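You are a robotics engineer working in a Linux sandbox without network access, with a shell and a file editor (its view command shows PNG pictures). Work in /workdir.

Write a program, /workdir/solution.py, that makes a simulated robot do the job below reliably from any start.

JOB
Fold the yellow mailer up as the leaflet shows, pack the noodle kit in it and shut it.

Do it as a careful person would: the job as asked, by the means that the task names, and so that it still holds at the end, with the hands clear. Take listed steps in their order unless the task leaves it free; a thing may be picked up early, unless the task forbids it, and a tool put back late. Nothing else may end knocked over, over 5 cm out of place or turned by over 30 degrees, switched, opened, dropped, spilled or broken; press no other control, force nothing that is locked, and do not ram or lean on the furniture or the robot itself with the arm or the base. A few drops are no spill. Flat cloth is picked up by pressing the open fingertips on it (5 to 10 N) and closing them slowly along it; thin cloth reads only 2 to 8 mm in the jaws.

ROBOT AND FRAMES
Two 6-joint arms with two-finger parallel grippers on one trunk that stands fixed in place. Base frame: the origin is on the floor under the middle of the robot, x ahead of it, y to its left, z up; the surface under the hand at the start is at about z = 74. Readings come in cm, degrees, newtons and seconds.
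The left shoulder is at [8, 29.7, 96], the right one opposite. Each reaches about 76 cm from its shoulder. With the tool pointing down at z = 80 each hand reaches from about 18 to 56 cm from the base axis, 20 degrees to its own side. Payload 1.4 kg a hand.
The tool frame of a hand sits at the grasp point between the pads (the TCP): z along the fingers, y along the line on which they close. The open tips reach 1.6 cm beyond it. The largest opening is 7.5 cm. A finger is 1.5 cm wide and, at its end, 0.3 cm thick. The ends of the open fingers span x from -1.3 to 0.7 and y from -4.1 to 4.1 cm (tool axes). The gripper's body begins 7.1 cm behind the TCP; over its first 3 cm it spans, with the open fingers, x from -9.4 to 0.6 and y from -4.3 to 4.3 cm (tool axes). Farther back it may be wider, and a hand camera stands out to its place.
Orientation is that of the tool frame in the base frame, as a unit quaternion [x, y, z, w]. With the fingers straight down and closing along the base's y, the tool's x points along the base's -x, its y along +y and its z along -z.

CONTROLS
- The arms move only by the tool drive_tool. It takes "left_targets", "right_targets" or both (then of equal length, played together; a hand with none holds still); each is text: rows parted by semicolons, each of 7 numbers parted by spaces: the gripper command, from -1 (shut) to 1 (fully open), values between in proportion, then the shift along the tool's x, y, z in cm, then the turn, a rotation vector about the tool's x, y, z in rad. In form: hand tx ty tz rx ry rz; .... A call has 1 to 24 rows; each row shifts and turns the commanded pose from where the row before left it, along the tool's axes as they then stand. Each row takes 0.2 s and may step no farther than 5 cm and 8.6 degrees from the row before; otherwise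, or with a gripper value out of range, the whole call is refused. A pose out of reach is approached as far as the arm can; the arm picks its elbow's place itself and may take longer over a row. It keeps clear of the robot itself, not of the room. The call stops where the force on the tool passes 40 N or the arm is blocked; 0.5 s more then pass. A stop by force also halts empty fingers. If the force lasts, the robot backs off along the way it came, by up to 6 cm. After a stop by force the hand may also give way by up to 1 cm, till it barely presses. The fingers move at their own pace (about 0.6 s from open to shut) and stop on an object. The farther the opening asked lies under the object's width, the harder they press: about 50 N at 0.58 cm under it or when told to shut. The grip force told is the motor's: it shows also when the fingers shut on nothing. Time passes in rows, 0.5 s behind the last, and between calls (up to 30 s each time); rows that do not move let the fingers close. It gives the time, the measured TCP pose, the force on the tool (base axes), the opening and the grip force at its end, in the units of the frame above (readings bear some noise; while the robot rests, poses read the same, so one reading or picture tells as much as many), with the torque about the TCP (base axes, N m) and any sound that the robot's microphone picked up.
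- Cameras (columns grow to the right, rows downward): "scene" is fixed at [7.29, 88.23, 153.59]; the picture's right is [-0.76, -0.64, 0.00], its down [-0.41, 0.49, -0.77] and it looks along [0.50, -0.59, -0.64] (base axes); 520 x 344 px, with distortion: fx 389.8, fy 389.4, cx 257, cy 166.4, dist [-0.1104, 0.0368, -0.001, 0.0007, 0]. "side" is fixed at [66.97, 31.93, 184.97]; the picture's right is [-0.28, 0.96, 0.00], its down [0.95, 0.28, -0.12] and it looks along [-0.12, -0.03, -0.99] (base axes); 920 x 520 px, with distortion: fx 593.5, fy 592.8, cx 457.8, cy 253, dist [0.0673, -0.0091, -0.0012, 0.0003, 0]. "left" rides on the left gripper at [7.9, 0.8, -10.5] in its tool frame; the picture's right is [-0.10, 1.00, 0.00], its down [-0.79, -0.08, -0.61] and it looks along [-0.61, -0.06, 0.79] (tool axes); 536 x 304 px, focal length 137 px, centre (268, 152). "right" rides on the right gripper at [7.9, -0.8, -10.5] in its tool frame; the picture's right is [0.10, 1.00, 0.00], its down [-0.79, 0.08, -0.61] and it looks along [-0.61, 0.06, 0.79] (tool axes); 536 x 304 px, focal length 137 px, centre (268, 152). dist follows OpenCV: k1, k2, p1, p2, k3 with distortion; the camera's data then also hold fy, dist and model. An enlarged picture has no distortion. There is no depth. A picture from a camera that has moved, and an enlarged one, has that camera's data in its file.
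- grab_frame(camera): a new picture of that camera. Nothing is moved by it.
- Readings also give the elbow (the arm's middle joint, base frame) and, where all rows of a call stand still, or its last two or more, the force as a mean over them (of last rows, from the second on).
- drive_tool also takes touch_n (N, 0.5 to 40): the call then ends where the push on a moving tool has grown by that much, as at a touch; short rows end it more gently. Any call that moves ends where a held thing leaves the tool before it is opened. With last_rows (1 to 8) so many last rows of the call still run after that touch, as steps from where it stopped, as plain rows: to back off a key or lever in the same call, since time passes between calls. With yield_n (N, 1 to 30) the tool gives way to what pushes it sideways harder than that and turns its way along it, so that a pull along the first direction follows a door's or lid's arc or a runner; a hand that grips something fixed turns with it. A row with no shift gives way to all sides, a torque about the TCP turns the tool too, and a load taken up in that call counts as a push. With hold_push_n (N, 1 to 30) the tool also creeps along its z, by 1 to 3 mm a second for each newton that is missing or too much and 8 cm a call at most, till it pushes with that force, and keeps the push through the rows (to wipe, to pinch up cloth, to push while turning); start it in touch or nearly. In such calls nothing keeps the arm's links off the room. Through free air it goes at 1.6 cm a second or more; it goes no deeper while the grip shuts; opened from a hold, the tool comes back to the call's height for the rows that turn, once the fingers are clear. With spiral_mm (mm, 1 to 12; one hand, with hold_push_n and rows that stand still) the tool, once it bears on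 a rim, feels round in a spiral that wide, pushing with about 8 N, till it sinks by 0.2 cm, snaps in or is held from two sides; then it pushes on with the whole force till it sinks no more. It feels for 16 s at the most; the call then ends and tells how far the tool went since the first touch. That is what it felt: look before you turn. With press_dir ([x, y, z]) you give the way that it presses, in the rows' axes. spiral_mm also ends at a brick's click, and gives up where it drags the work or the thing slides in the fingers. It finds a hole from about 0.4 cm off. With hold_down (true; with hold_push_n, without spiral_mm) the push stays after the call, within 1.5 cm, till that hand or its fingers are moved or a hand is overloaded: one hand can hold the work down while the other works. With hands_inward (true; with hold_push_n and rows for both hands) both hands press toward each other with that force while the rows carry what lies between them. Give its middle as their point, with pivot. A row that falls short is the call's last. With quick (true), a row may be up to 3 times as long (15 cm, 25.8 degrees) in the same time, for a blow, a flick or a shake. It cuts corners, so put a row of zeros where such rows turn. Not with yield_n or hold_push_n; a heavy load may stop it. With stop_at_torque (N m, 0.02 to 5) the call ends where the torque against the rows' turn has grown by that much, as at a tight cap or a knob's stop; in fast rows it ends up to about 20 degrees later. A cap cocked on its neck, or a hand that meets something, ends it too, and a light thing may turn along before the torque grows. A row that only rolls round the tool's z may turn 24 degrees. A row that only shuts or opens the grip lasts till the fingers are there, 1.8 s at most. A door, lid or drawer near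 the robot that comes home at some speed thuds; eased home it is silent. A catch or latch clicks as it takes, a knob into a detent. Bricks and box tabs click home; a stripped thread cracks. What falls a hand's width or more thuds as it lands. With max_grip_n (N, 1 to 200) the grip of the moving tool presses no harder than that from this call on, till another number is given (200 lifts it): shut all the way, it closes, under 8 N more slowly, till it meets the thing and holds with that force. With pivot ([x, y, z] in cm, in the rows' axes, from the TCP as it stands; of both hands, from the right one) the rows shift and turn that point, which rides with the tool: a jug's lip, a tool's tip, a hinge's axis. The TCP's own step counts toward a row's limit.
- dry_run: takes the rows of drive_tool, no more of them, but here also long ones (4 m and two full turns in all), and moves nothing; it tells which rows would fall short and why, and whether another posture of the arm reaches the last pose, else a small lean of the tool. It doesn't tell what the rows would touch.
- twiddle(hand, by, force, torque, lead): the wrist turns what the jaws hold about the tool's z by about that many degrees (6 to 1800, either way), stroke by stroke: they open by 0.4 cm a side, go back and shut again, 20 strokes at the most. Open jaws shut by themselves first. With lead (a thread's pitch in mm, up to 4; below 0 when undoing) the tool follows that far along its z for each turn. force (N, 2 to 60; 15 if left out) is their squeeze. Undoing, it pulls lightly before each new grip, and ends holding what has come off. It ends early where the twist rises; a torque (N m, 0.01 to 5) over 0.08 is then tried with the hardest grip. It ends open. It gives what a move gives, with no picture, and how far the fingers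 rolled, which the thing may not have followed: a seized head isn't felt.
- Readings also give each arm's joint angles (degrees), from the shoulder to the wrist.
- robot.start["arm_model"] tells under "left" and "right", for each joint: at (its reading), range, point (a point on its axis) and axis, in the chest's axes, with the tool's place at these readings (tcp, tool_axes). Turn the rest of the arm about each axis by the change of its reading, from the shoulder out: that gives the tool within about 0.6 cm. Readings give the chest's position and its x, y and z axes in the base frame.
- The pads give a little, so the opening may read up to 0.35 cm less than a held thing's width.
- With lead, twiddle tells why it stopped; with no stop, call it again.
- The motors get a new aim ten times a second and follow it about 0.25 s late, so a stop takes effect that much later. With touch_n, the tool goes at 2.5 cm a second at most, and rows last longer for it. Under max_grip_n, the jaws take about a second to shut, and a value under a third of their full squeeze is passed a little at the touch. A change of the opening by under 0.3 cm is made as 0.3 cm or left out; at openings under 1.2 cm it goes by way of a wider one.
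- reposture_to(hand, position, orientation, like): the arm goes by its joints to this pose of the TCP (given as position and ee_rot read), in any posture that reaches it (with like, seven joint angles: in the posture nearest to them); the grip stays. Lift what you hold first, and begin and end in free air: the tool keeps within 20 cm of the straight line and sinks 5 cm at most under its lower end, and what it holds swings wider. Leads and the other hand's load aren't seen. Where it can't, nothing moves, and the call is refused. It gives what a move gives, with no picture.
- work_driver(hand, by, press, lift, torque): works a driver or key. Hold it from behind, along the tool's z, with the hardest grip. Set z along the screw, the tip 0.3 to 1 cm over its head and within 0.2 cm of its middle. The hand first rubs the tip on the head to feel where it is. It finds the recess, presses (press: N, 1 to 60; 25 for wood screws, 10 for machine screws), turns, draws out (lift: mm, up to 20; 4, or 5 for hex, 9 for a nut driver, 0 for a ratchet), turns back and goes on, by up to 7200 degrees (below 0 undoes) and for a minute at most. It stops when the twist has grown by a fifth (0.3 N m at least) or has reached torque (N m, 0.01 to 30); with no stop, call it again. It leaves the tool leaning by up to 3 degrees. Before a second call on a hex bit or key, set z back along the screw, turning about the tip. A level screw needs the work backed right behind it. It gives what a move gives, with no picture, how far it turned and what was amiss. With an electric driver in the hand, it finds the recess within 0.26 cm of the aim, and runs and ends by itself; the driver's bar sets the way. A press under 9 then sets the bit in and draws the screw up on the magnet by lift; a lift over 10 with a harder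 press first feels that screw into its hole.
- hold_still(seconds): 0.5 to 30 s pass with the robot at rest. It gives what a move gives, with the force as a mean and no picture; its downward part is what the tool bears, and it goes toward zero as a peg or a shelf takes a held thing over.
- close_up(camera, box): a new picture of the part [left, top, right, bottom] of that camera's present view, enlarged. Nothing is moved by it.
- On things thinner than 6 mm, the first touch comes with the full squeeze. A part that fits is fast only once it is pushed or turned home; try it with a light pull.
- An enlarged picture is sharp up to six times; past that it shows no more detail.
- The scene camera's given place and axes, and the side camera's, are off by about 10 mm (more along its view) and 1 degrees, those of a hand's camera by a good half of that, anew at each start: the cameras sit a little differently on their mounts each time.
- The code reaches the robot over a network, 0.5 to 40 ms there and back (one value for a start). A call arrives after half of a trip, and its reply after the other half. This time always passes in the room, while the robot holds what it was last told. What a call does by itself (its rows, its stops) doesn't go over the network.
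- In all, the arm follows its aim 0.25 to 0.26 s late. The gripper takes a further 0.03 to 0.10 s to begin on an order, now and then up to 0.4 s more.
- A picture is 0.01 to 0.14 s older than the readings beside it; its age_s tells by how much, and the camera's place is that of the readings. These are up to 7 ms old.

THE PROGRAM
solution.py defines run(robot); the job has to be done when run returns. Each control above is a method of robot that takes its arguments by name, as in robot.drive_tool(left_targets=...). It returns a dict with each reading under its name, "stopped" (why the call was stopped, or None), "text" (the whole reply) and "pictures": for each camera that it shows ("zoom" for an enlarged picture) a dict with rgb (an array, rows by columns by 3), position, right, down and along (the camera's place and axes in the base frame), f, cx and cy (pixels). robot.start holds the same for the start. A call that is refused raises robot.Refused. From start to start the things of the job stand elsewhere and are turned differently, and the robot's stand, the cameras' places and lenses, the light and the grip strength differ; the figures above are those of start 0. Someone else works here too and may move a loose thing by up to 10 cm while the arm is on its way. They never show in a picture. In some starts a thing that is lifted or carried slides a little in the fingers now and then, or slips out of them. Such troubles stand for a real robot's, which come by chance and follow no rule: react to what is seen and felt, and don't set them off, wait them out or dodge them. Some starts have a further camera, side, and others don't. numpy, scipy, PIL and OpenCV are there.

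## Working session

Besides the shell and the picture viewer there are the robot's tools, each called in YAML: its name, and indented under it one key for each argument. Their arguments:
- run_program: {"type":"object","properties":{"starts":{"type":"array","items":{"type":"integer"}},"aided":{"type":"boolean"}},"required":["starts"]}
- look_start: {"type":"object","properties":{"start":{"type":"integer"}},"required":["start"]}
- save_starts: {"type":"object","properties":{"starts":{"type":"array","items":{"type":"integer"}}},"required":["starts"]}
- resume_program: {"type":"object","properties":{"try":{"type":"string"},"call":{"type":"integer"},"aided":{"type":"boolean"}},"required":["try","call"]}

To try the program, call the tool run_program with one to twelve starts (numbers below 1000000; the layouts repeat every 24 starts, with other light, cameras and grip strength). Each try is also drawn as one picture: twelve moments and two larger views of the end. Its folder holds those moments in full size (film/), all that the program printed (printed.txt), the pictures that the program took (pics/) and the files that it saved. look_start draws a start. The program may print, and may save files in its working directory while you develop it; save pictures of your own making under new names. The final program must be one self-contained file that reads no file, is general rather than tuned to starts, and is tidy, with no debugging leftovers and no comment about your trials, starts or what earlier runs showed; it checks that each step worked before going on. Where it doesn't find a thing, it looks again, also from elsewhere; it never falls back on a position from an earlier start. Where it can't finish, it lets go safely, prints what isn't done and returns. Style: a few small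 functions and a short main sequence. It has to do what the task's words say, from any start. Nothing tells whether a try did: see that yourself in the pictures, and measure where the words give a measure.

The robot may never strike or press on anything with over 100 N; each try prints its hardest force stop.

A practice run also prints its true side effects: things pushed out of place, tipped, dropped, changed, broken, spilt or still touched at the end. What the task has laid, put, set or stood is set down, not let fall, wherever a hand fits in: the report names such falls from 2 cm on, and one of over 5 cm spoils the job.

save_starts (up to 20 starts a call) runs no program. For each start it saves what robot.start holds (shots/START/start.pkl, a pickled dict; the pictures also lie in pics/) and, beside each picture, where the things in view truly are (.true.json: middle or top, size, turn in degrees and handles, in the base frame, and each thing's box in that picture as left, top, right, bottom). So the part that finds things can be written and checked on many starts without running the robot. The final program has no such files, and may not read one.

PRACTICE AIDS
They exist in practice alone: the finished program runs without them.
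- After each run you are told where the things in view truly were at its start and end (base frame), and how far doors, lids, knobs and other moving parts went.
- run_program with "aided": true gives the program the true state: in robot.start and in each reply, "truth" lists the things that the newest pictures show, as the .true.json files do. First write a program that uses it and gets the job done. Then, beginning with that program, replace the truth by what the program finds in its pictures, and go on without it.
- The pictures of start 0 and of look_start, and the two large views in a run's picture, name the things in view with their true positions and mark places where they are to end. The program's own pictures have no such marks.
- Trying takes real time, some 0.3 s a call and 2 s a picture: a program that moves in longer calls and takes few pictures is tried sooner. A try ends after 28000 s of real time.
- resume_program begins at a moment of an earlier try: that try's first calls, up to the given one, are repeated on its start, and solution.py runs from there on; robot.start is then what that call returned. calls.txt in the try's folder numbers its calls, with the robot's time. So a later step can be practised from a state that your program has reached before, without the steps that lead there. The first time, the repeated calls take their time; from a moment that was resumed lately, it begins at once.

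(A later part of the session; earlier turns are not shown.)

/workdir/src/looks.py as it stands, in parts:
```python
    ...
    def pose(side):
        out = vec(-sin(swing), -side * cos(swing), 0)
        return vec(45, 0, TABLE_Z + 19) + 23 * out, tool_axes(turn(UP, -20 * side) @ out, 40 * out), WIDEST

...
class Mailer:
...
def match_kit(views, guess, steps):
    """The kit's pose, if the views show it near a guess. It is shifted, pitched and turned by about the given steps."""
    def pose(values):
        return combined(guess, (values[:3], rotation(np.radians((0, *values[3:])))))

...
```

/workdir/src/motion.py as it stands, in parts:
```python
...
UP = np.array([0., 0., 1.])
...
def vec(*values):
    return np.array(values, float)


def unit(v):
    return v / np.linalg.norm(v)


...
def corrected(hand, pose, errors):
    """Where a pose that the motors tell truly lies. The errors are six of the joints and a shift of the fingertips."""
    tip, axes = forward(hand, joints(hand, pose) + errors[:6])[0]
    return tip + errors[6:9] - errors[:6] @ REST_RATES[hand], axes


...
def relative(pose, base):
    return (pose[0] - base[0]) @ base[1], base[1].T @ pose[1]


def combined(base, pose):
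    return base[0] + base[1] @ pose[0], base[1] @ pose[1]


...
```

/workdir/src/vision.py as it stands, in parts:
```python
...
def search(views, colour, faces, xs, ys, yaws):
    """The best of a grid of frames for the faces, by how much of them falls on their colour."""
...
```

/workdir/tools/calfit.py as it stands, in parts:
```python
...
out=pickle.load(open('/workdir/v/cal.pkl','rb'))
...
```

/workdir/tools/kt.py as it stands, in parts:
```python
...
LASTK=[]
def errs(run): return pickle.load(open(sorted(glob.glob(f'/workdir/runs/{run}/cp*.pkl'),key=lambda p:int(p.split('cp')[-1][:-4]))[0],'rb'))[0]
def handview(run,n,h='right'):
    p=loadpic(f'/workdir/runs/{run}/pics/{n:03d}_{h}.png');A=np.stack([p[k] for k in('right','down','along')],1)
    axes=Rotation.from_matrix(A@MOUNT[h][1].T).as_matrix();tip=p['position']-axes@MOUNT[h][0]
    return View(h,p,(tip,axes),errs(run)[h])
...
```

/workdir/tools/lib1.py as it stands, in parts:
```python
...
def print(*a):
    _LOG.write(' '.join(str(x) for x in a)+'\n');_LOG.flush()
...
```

View /workdir/v/a.png

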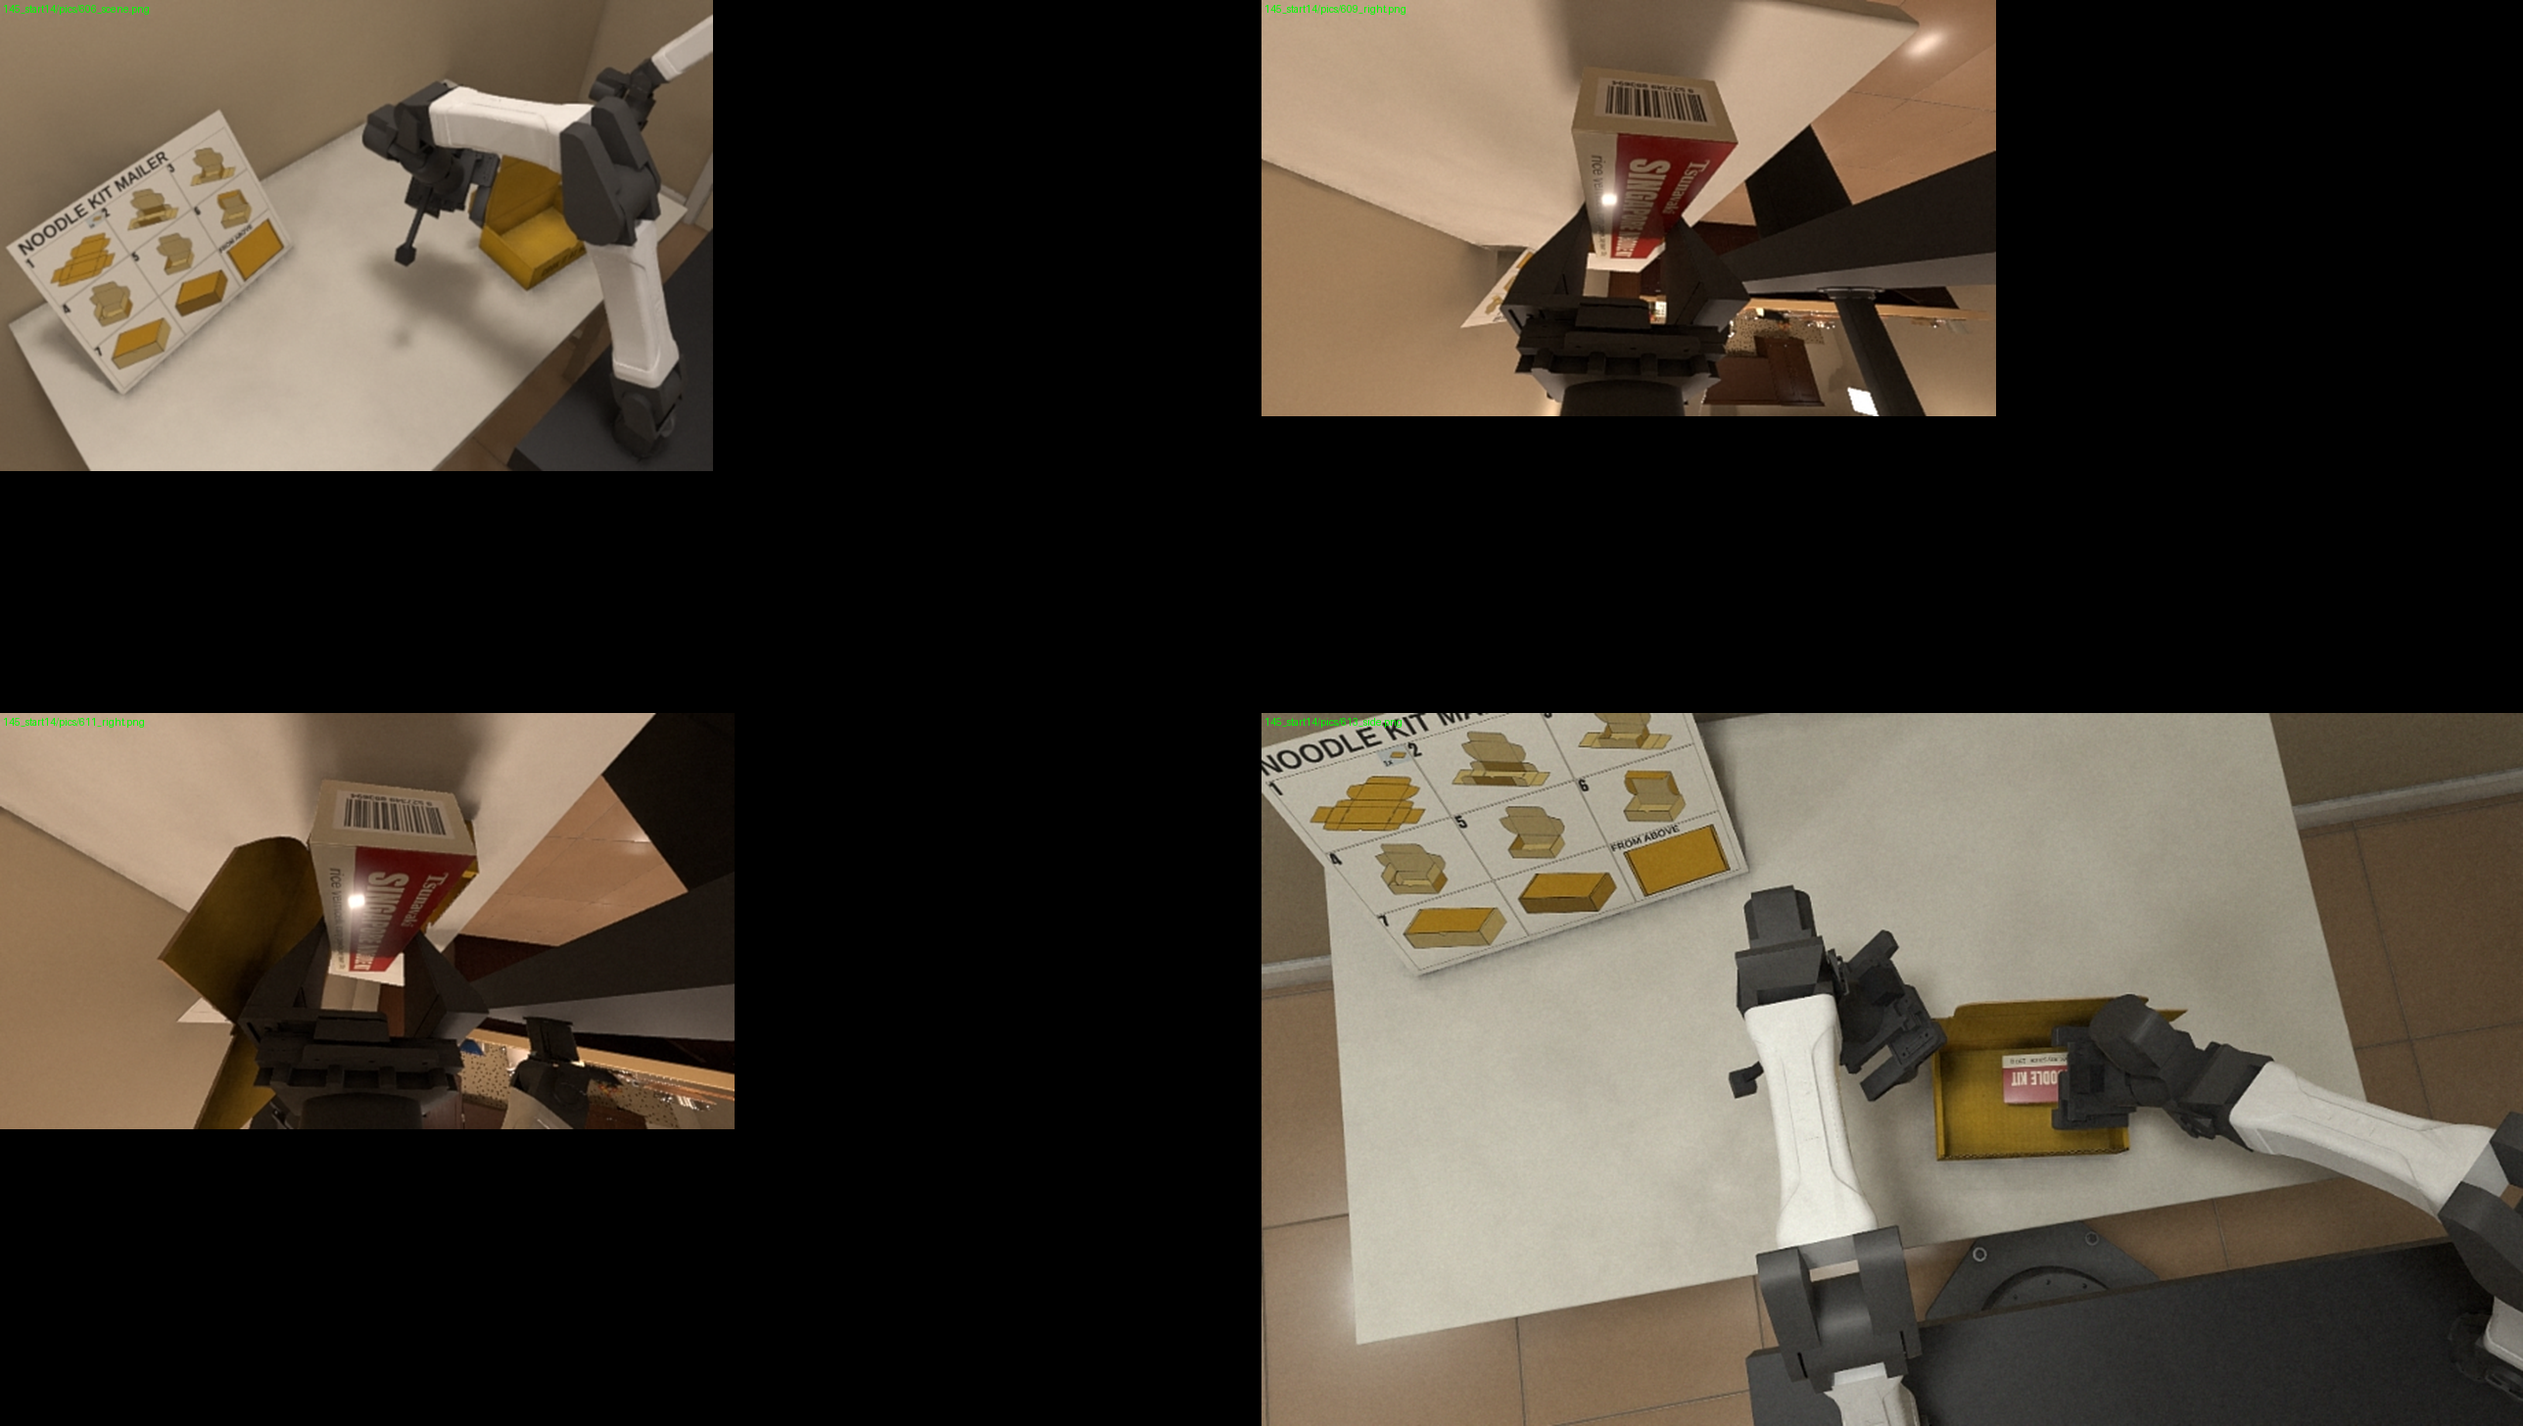

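```bash
cd /workdir && cat tools/kt.py; cat /tmp/t3.py; cat tools/lk.py
```

```text
exec(open('/workdir/tools/vt.py').read())
exec(open('/workdir/src/looks.py').read())
import os
def compare_kit(pose,v,score,area,margin): LASTK[:]=score,area,margin
LASTK=[]
def errs(run): return pickle.load(open(sorted(glob.glob(f'/workdir/runs/{run}/cp*.pkl'),key=lambda p:int(p.split('cp')[-1][:-4]))[0],'rb'))[0]
def handview(run,n,h='right'):
    p=loadpic(f'/workdir/runs/{run}/pics/{n:03d}_{h}.png');A=np.stack([p[k] for k in('right','down','along')],1)
    axes=Rotation.from_matrix(A@MOUNT[h][1].T).as_matrix();tip=p['position']-axes@MOUNT[h][0]
    return View(h,p,(tip,axes),errs(run)[h])
def show(views,faces,out='/workdir/v/a.png'):
    ims=[]
    for v in views:
        im=cv2.resize(v.picture['rgb'],None,fx=3,fy=3,interpolation=cv2.INTER_CUBIC)
        for f in faces: cv2.polylines(im,[np.round(16*((v.pixels(f)+.5)*3-.5)).astype('i4')],True,(0,255,255),1,cv2.LINE_AA,4)
        c=(np.concatenate([v.pixels(f) for f in faces]).mean(0)*3).astype(int);m=cv2.resize((255*v.red).astype('u1'),None,fx=3,fy=3)
        M=np.float32([[1,0,220-c[0]],[0,1,160-c[1]]]);ims.append(np.vstack([cv2.warpAffine(im,M,(440,320)),cv2.warpAffine(np.dstack([m]*3),M,(440,320))[::2].repeat(1,0)]))
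    Image.fromarray(np.hstack(ims)).save(out)
def kitset(pattern):
    out=[]
    for d in sorted(glob.glob(f'/workdir/runs/{pattern}')):
        run=d.split('/')[-1];grabs=[int(l.split()[0]) for l in open(d+'/calls.txt') if l[0].isdigit() and 'grab_frame' in l]
        pics=sorted([p for p in os.listdir(d+'/pics') if p.endswith('.png') and not p.startswith('000')],key=lambda p:int(p.split('_')[0]))
        if len(pics)!=len(grabs): print(run,len(pics),len(grabs));continue
        at=dict(zip(grabs,pics))
        for m in re.finditer(r'#(\d+) KIT \[(.*?)\] (-?\d+) fit \[(.*?)\] score (-?\d+)/(\d+) err \[(.*?)\] (-?\d+) tilt (\d+)',open(d+'/log.txt').read()):
            n=int(m[1]);c=vec(*map(float,m[2].split()));e=vec(*map(float,m[7].split()));two=[g for g in grabs if g<=n][-2:]
            if c[2]==75.9 and m[9]=='0' and int(m[6])>1500 and all('right' in at[g] for g in two) and two[1]-two[0]<4:
                out.append((run,[int(at[g].split('_')[0]) for g in two],c-e,int(m[3])-int(m[8]),e))
    return out
exec(open('/workdir/tools/kt.py').read())
from multiprocessing import Pool
def one(a):
    run,ns,c,yaw,e=a;k=spot_kit([handview(run,n) for n in ns],c+(2,-3,0),15)
    return run,ns,e[:2],None if k is None else (k.place-c)[:2].round(1),None if k is None else round(wrap(2*(k.yaw-yaw))/2),'%d/%d m%d'%tuple(LASTK)
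S=kitset('14[05]_*')+kitset('136_*');print(len(S))
with Pool(4) as p: R=p.map(one,S)
for r in R:
    if r[3] is None or np.abs(r[3]).max()>.55 or np.abs(r[2]).max()>.8 or int(r[5].split('m')[1])<250: print(*r)
print(np.percentile([eval(r[5].split()[0]) for r in R],[0,5,50]))
exec(open('/workdir/tools/vt.py').read())
def look(p):
    d=pickle.load(open('/workdir/runs/'+p,'rb'))
    d['V']=[View(n,pic,r,d['errors'][n]) for n,pic,r in d['views']];d['T']={n:v[0] for n,v in d['now'].items()}
    return d
def crop(view,faces,im,s,size=(520,340)):
    px=np.concatenate([view.pixels(f) for f in faces]);h,w=view.yellow.shape
    lo=np.clip(px.min(0)-8,0,(w,h));hi=np.clip(px.max(0)+8,0,(w,h));c=(lo+hi)/2;k=max((hi-lo)/size)
    M=np.array([[1/k/s,0,size[0]/2-c[0]/k],[0,1/k/s,size[1]/2-c[1]/k]]);return cv2.warpAffine(im,M,size,flags=cv2.INTER_CUBIC)
```

```bash
cd /workdir && cat > /tmp/t4.py <<'E'
exec(open('/workdir/tools/kt.py').read())
from multiprocessing import Pool
S=[]
for d in sorted(glob.glob('/workdir/runs/14[05]_*')+glob.glob('/workdir/runs/13[4-9]_*')):
    run=d.split('/')[-1];grabs=[int(l.split()[0]) for l in open(d+'/calls.txt') if l[0].isdigit() and 'grab_frame' in l]
    pics=sorted([p for p in os.listdir(d+'/pics') if p.endswith('.png') and not p.startswith('000')],key=lambda p:int(p.split('_')[0]))
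    if len(pics)!=len(grabs): continue
    at=dict(zip(grabs,pics));L=[]
    for m in re.finditer(r'#(\d+) KIT \[(.*?)\] (-?\d+) fit \[(.*?)\] score (-?\d+)/(\d+) err \[(.*?)\] (-?\d+) tilt (\d+)',open(d+'/log.txt').read()):
        c=vec(*map(float,m[2].split()));e=vec(*map(float,m[7].split()))
        if c[2]>81 and int(m[1]) in at: L.append((int(at[int(m[1])].split('_')[0]),c-e,int(m[9])))
    if len(L)>=2: S.append((run,L[:2]))
def one(a):
    run,L=a;out=[];hold=None
    for n,c,tilt in L:
        v=handview(run,n);pose=corrected('right',v.reading,errs(run)['right'])
        if hold is None:
            x=unit(pose[1][:,0]*(1,1,0));hold=relative(pose,(pose[0]-1.3*UP,np.stack([x,np.cross(UP,x),UP],1)))
        guess=combined(pose,relative((np.zeros(3),np.eye(3)),hold))
        k=match_kit([v],guess,(1,0,1,8,0))
        if k is None: out.append('none %d/%d'%tuple(LASTK[:2]));continue
        rel=relative(k,guess);out.append('d%s p%.0f err%s %.2f'%(rel[0].round(1),np.degrees(np.arcsin(rel[1][2,0])),(k[0]+1.9*k[1][:,2]-c).round(1),LASTK[0]/LASTK[1]))
    return run,out
with Pool(4) as p:
    for r in p.map(one,S): print(*r)
E
python3 /tmp/t4.py
```

```text
136_start0 ['none 0/0', 'd[-1.3 -0.  -1.3] p-9 err[-0.2  0.9 -2.3] 0.86']
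136_start2 ['d[ 0.1  0.  -0.5] p1 err[-0.  -0.1 -0.4] 0.78', 'd[-0.  -0.  -0.1] p-2 err[-0.1  0.1  0.2] 0.81']
136_start4 ['d[ 0.1 -0.  -0.2] p-2 err[ 0.2 -0.2  0.3] 0.85', 'd[ 0.   0.  -0.8] p-0 err[ 0.1  0.3 -0. ] 0.89']
140_start1 ['d[-0.7  0.   1.3] p-10 err[ 0.  -0.3  1.4] 0.49', 'd[-0.6  0.  -0.1] p-1 err[ 0.  -0.   0.1] 0.89']
140_start10 ['d[-0.2  0.  -0.2] p-2 err[ 0.1 -0.3  0.3] 0.52', 'd[-0.3  0.  -0.2] p-2 err[0.2 0.  0.3] 0.87']
140_start11 ['d[ 0.6 -0.  -0. ] p0 err[-0.2 -0.8  0. ] 0.46', 'd[ 0.3 -0.   0.2] p-2 err[-0.3 -0.2  0.4] 0.91']
140_start12 ['d[-0.7  0.  -0.2] p-3 err[-0.1  0.8  0. ] 0.84', 'd[-0.4 -0.  -0.1] p-3 err[-0.   0.5  0.1] 0.87']
140_start3 ['none 1922/5755', 'd[-0.2 -0.  -0.7] p-1 err[ 0.1  0.5 -0.4] 0.48']
140_start8 ['d[0.2 0.  0. ] p0 err[-0.1  0.   0.1] 0.92', 'd[0.1 0.  0.1] p-0 err[0.1 0.3 0.1] 0.93']
140_start9 ['d[-1.3 -0.   0.6] p-11 err[0.1 1.4 0.5] 0.76', 'd[-0.4 -0.  -0. ] p-5 err[ 0.1  0.9 -0.2] 0.94']
145_start13 ['d[1.2 0.  2.5] p-9 err[-0.1 -2.   2. ] 0.87', 'd[-0.8 -0.   0.1] p-1 err[ 0.1  0.2 -0.3] 0.92']
145_start14 ['d[-0.1  0.  -0.3] p-2 err[ 0.   0.1 -0.2] 0.95', 'd[-0.3 -0.  -0.2] p-4 err[ 0.1  0.3 -0. ] 0.81']
145_start15 ['d[-0.6  0.  -0.2] p-5 err[0.  0.7 0.3] 0.48', 'd[-0.4 -0.  -0.4] p-4 err[-0.1  0.6  0.1] 0.87']
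145_start16 ['d[-0.2  0.  -0.3] p-2 err[-0.  -0.3  0.3] 0.83', 'd[-0.3 -0.  -0.6] p-0 err[ 0.  -0.1  0.1] 0.91']
145_start17 ['d[-0.2 -0.  -0.2] p-3 err[-0.2  0.6  0.1] 0.54', 'd[-0.2 -0.  -0.1] p-3 err[0.  0.6 0.3] 0.94']
145_start19 ['d[-0.4  0.  -0.2] p-1 err[-0.1  0.3 -0.2] 0.56', 'd[-0.4 -0.  -0.2] p-2 err[ 0.1  0.4 -0.1] 0.90']
145_start24 ['d[ 0.3 -0.  -0.1] p0 err[-0.1 -0.1  0.1] 0.55', 'd[ 0.1  0.  -0. ] p-1 err[-0.1  0.2  0.3] 0.83']
145_start31 ['none 0/0', 'none 0/0']
145_start5 ['d[-0.3 -0.  -0.1] p-2 err[0.1 0.1 0.3] 0.88', 'd[-0.2 -0.  -0.1] p-2 err[0.1 0.2 0.4] 0.86']
```

```bash
cd /workdir && cat > /tmp/t5.py <<'E'
exec(open('/tmp/t4.py').read().split('def one')[0])
ims=[]
for run,L in S:
    if run not in('136_start0','140_start3','145_start13','140_start1','145_start31','140_start9','145_start19'): continue
    v=handview(run,L[0][0]);im=v.picture['rgb'][20:220,170:390]
    ims.append(np.vstack([im,np.dstack([255*v.red,255*v.red,255*(v.proof['stripe']>0)]).astype('u1')[20:220,170:390]]));print(run)
Image.fromarray(cv2.resize(np.hstack(ims),None,fx=1.25,fy=1.25)).save('/workdir/v/a.png')
E
python3 /tmp/t5.py
```

```text
136_start0
140_start1
140_start3
140_start9
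145_start13
145_start19
145_start31
```

View /workdir/v/a.png

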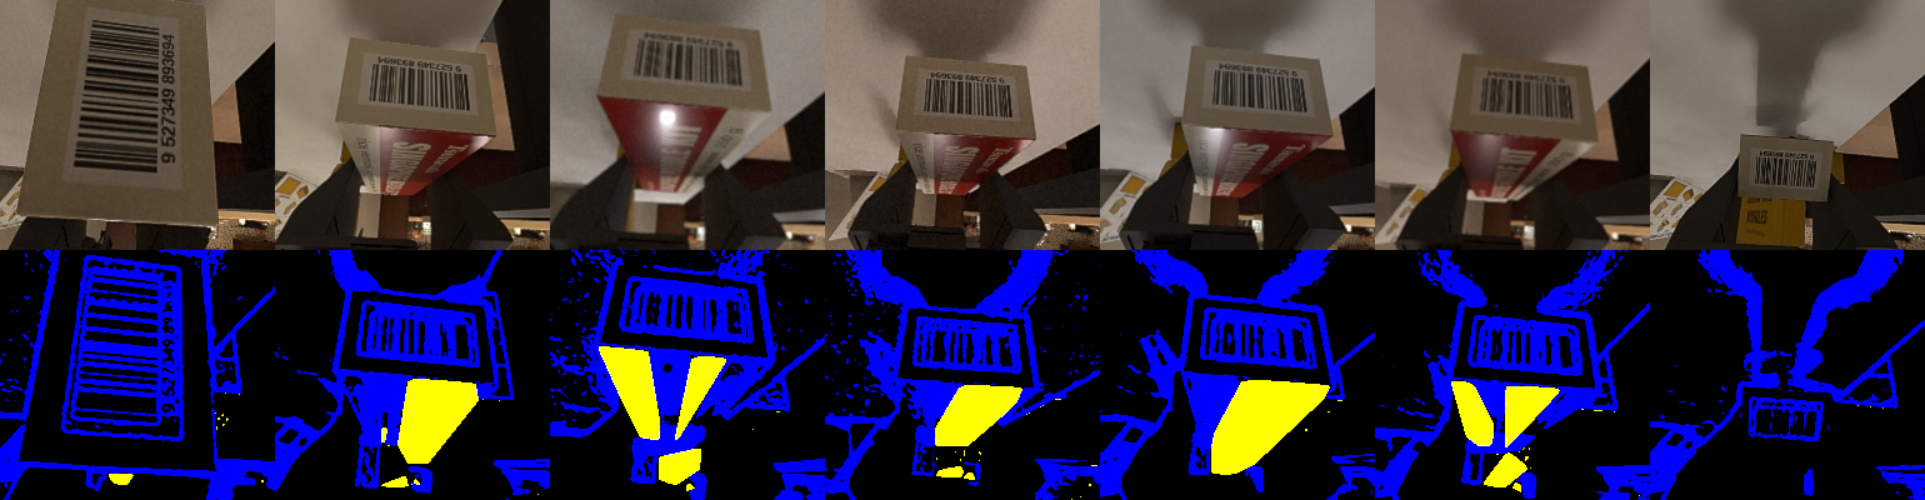

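```bash
cd /workdir && grep -E 'KIT|kit|==|trouble|thud|!#' runs/136_start0/log.txt | grep -v click | cut -c1-190; grep -l -E 'slipped|thud|left the tool' runs/1[2-4]*/log.txt; grep -h -E 'slipped|thud|left the tool' runs/1[2-4]*/log.txt | cut -c1-200
```

```text
== calibrated @58 t=116
#69 KIT [71.5 -6.3 75.9] 148 fit [-1.1 -0.8  0.   0.  -7.6] score 3294/4570 err [0.  0.1 0. ] -2 tilt 0
#79 KIT [ 67.4 -10.6  75.9] 151 fit [-0.3 -1.7  0.   0.   6.9] score 1814/3653 err [ 0.8  0.  -0.9] 1 tilt 90
#83 KIT [ 67.9 -10.7  75.9] 151 fit [-0.5 -0.8  0.   0.  -5.4] score 2327/4539 err [ 1.3 -0.1 -0.9] 1 tilt 90
#98 KIT [ 53.7 -16.4  75.9] 161 fit [-5.8 -1.9  0.   0.   5.2] score -593/7685 err [-3.8 -3.1 -0.9] 0 tilt 90
#108 KIT [ 58.2 -12.6  75.9] 162 fit [ 0.6 -1.4  0.   0.   6. ] score 3231/6150 err [ 0.7  0.7 -0.9] 1 tilt 90
#111 kit gripped:  | r(35.0 15.2 1.0) lag(-0.1 0.1 0.3) F(-1 2 -0) w3.81
#117 KIT [ 63.3 -25.8  75.9] 8 fit [ 0.3 -1.5  0.   0.   7.8] score 2105/4526 err [ 1.1 -0.8 -0.9] 3 tilt 90
== aside @117 t=251
  !#126  right hand out of reach, approached as far as the arm can: row 11 (row 11: the arm can't take that pose from this posture; short by 0.9 cm and 1.0 degrees)
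  !#135 stopped in row 12 (right hand): the force on the tool passed its limit at 40 N (the readings are from after the stop); the commanded pose is now the measured one
  trouble in not folded: back, front a hand met something: stopped in row 12 (right hand): the force on the tool passed its limit at 40 N (the readings are from after the stop); the commande
  !#138  right hand out of reach, approached as far as the arm can: row 5 (row 5: joint 4 at its end (1 is at the shoulder); short by 0.4 cm and 0.0 degrees)
== raise @251 t=463
== back @286 t=538
== front @313 t=606
  trouble in not folded: right front ear, right back ear a hand got caught
== right ears @387 t=762
== left ears @429 t=848
== left up @453 t=889
== right up @477 t=928
== left side @520 t=991
== right side @562 t=1056
#566 KIT [ 66.7 -19.7  75.9] -4 fit [  2.4  -0.3   0.    0.  -15.9] score 1592/3300 err [ 1.4 -0.5 -0.9] 0 tilt 90
#570 KIT [ 67.5 -18.4  75.9] 175 fit [-0.5 -2.   0.   0.   7.5] score 2067/3941 err [ 2.2  0.8 -0.9] -1 tilt 90
#573 kit gripped:  | r(18.6 25.5 1.3) lag(-0.2 -0.1 0.0) F(0 -1 2) w3.85
#578 KIT [ 40.2 -23.1  83.6] -91 fit [ 0.4  0.   0.4 -8.   0. ] score 0/0 err [-0.2  1.7 -0.5] 0 tilt 90
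  trouble in the noodle kit is not packed the noodle kit slipped out
#585 KIT [70.5 45.  77.4] 125 fit [ -46.    30.1    2.5 -124.   183.6] score 0/0 err [30.3 69.9  0.6] 36 tilt 90
#589 KIT [70.3 24.1 75.9] 76 fit [37.7  2.2  0.   0.  16. ] score 0/0 err [30.1 49.  -0.9] -13 tilt 90
  !#599  right hand out of reach, approached as far as the arm can: row 12 (row 12: the arm would meet the other arm; short by 0.2 cm and 4.0 degrees) the right forearm leant on something, u
  !#600  the right forearm leant on something, up to 4 N
  !#601  right hand out of reach, approached as far as the arm can: row 5 (row 5: the arm would meet the other arm; short by 0.3 cm and 4.0 degrees) the right forearm leant on something, up 
  !#602  the right forearm leant on something, up to 7 N
  !#603  right hand out of reach, approached as far as the arm can: row 2 (row 2: the arm would meet the other arm; short by 0.8 cm and 6.0 degrees) the right forearm leant on something, up 
  !#604  the right forearm leant on something, up to 12 N
  !#605  right hand out of reach, approached as far as the arm can: row 2 (row 2: the arm would meet the other arm; short by 1.0 cm and 5.0 degrees) the right forearm leant on something, up 
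  !#606  the right forearm leant on something, up to 8 N
  !#607  right hand out of reach, approached as far as the arm can: row 2 (row 2: the arm would meet the other arm; short by 1.1 cm and 5.0 degrees) the right forearm leant on something, up 
  !#608  the right forearm leant on something, up to 8 N
  !#609  right hand out of reach, approached as far as the arm can: row 1 (row 1: the arm would meet the other arm; short by 1.4 cm and 4.0 degrees) the right forearm leant on something, up 
  !#610  the right forearm leant on something, up to 10 N
#611 KIT [ 6.6 23.4 75.9] 103 fit [ 0.2  1.8  0.   0.  -4.7] score 0/0 err [-33.6  48.3  -0.9] 14 tilt 90
#621 KIT [ 41.  -24.9  75.9] 88 fit [ 0.6 -1.2  0.   0.   3.8] score 3331/5186 err [ 0.8 -0.  -0.9] -1 tilt 90
#625 kit gripped: M(60.4 -14.3 -116 0)  | r(18.2 -12.7 1.2) lag(-0.1 0.0 0.1) F(-0 -1 1) w3.77
#630 KIT [ 40.4 -21.   83.9] -91 fit [-2.2  0.   0.2  6.1  0. ] score 3903/5512 err [-0.2  2.1 -0.7] 0 tilt 90
#632 KIT [ 59.4 -14.5  84.1] -117 fit [-0.   0.   0.2 -0.   0. ] score 4002/5142 err [-1.7  1.1 -3.4] 1 tilt 78
#634 kit over: M(60.0 -14.6 -118 0)  | r(1.8 0.1 3.7) lag(0.3 -0.2 -1.0) F(-0 -0 8) w3.81
kit [59.4, -15.9, 80.2] -121.00 80 seen local [1.43 0.08 0.  ] -3.00
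#637 kit in: M(59.1 -15.0 -113 0) Rli=90  | r(1.7 -0.0 11.6) lag(-0.4 0.4 0.6) F(-0 1 -1) w7.51
kit [59.4, -16.5, 79.9] -116.00 90 seen local [1.26 0.86 0.  ] -3.00
#648 KIT [ 58.4 -16.9  76.6] -115 fit [  2.6   0.8   0.8 -21.8  -1.7] score 1627/3045 err [-1.  -0.4 -3.3] 1 tilt 90
#652 KIT [ 62.7 -16.3  75.9] 68 fit [-0.4 -0.5  0.   0.  -4.1] score 2295/5164 err [ 3.3  0.2 -4. ] 4 tilt 90
#656 KIT [ 64.6 -14.1  75.9] 61 fit [  2.7  -1.9   0.    0.  -11.5] score 1714/3919 err [ 5.2  2.4 -4. ] -3 tilt 90
#659 kit gripped: M(61.6 -15.3 -115 0) li=-4  | r(-2.5 2.2 1.4) lag(0.1 -0.0 -0.1) F(1 -2 0) w3.85
  !#660 stopped in row 20 (right hand): the arm was blocked; the commanded pose is now the measured one
  trouble in the noodle kit is not packed a hand met something: stopped in row 20 (right hand): the arm was blocked; the commanded pose is now the measured one
  !#661  heard: thud
  !#666  heard: thud
runs/131_start5/log.txt
runs/136_start0/log.txt
runs/144_start6/log.txt
runs/145_start14/log.txt
runs/145_start17/log.txt
runs/145_start19/log.txt
  !#34 stopped in row 4 (left hand): the held thing left the tool; the commanded pose is now the measured one
  trouble in the noodle kit is not packed the noodle kit slipped out
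  !#661  heard: thud
  !#666  heard: thud
  !#109 stopped in row 17 (left hand): the held thing left the tool; the commanded pose is now the measured one
  trouble in the noodle kit is in the way the noodle kit slipped out
  !#506 stopped in row 14 (right hand): the held thing left the tool; the commanded pose is now the measured one
  !#523 stopped in row 17 (left hand): the held thing left the tool; the commanded pose is now the measured one
  !#587 stopped in row 17 (left hand): the held thing left the tool; the commanded pose is now the measured one
```

```bash
cd /workdir && cat > /tmp/t6.py <<'E'
import re,glob,numpy as np
for d in sorted(glob.glob('/workdir/runs/14[05]_*')+glob.glob('/workdir/runs/13[3-9]_*')):
    last=None;lk=None;prev='';st=''
    for l in open(d+'/log.txt'):
        if l.startswith('=='): st=l.split('@')[0]
        p=None
        m=re.search(r'M\((\S+) (\S+) (\S+) ',l)
        if m: p=np.array(m.groups(),float)
        m=re.search(r'LOOK \S+ \((\S+) (\S+) (\S+)\) err\((\S+) (\S+) (\S+)\)',l)
        if m: a=np.array(m.groups(),float);p=a[:3]-a[3:]
        if p is not None:
            if last is not None and np.linalg.norm(p[:2]-last[:2])>3.5 and 'dragged' not in l: print(d[14:],st,'M',last,p.round(1),l[:22].strip())
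            last=p
        m=re.search(r'KIT \[(.*?)\].*err \[(.*?)\]',l)
        if m:
            k=np.array(m[1].split(),float)-np.array(m[2].split(),float)
            if lk is not None and np.linalg.norm(k-lk)>1.5: print(d[14:],st,'K',lk.round(1),k.round(1),l[:6])
            lk=k if k[2]<77 else None
        if 'gripped' in l or 'drawn' in l: lk=None
E
python3 /tmp/t6.py
```

```text
136_start0 == aside  M [ 39.9  20.8 274.5] [ 39.8  16.9 275.3] #144 LOOK 0.96 (39.6 1
136_start0 == right side  K [ 62.2 -25.   76.8] [ 65.3 -19.2  76.8] #566 K
136_start0 == right side  M [ 42.1   0.  -90.2] [  60.4  -14.3 -116. ] #625 kit gripped: M(60
136_start0 == right side  M [  61.6  -15.3 -115. ] [ 47.1 -35.6  75.2] #665 LOOK 0.48 (44.2 -
136_start0 == right side  M [ 47.1 -35.6  74.5] [  16.3  -88.7 -158.7] #669 LOOK 0.00 (308.8
136_start2 == right side  K [ 62.4 -24.5  75.9] [ 62.6 -21.3  75.9] #471 K
138_start0  K [71.5 -6.4 75.9] [ 68.4 -10.4  76.8] #43 KI
138_start0  K [ 68.4 -10.4  76.8] [ 64.8 -14.9  76.8] #76 KI
139_start0  K [70.8 -6.5 75.9] [63.1 -8.9 75.9] #87 KI
140_start12 == front  M [41.4  4.  16. ] [ 42.3   0.3 -87.9] #278 LOOK 0.96 (42.1 0
145_start13 == calibrated  K [ 43.  -21.6  75.9] [ 42.1 -23.   75.9] #76 KI
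145_start14 == right side  M [ 39.9   0.6 -98.4] [ 38.8   8.4 -97. ] #570 kit over: M(38.8
145_start14 == right side  M [ 37.7   6.3 -93. ] [ 41.4   3.8 -72. ] #618 kit gripped: M(41
145_start14 == right side  M [ 41.4   3.8 -72. ] [  41.1  -21.8 -113.4] #650 LOOK 0.01 (41.2 -
145_start14 == right side  M [ 41.1 -21.8 246.7] [  30.4  -17.  -142.4] #654 LOOK 0.09 (40.9 -
145_start14 == right side  M [ 30.4 -17.  217.7] [  35.4  -20.  -127.4] #658 LOOK 0.04 (36.7 -
145_start19 == front  M [ 41.    4.1 372.1] [ 42.2   0.2 -89.2] #311 LOOK 0.89 (42.2 0
145_start31 == right side  M [ 42.6   0.7 -89. ] [  38.2    3.1 -113.3] #536 LOOK 0.97 (38.4 3
145_start31 == right side  M [  38.2    3.1 -113.3] [  39.    24.1 -143. ] #542 kit over: M(39.0
145_start31 == right side  M [  37.5   26.9 -168.1] [58.  26.3 98. ] #591 kit over: M(58.0
```

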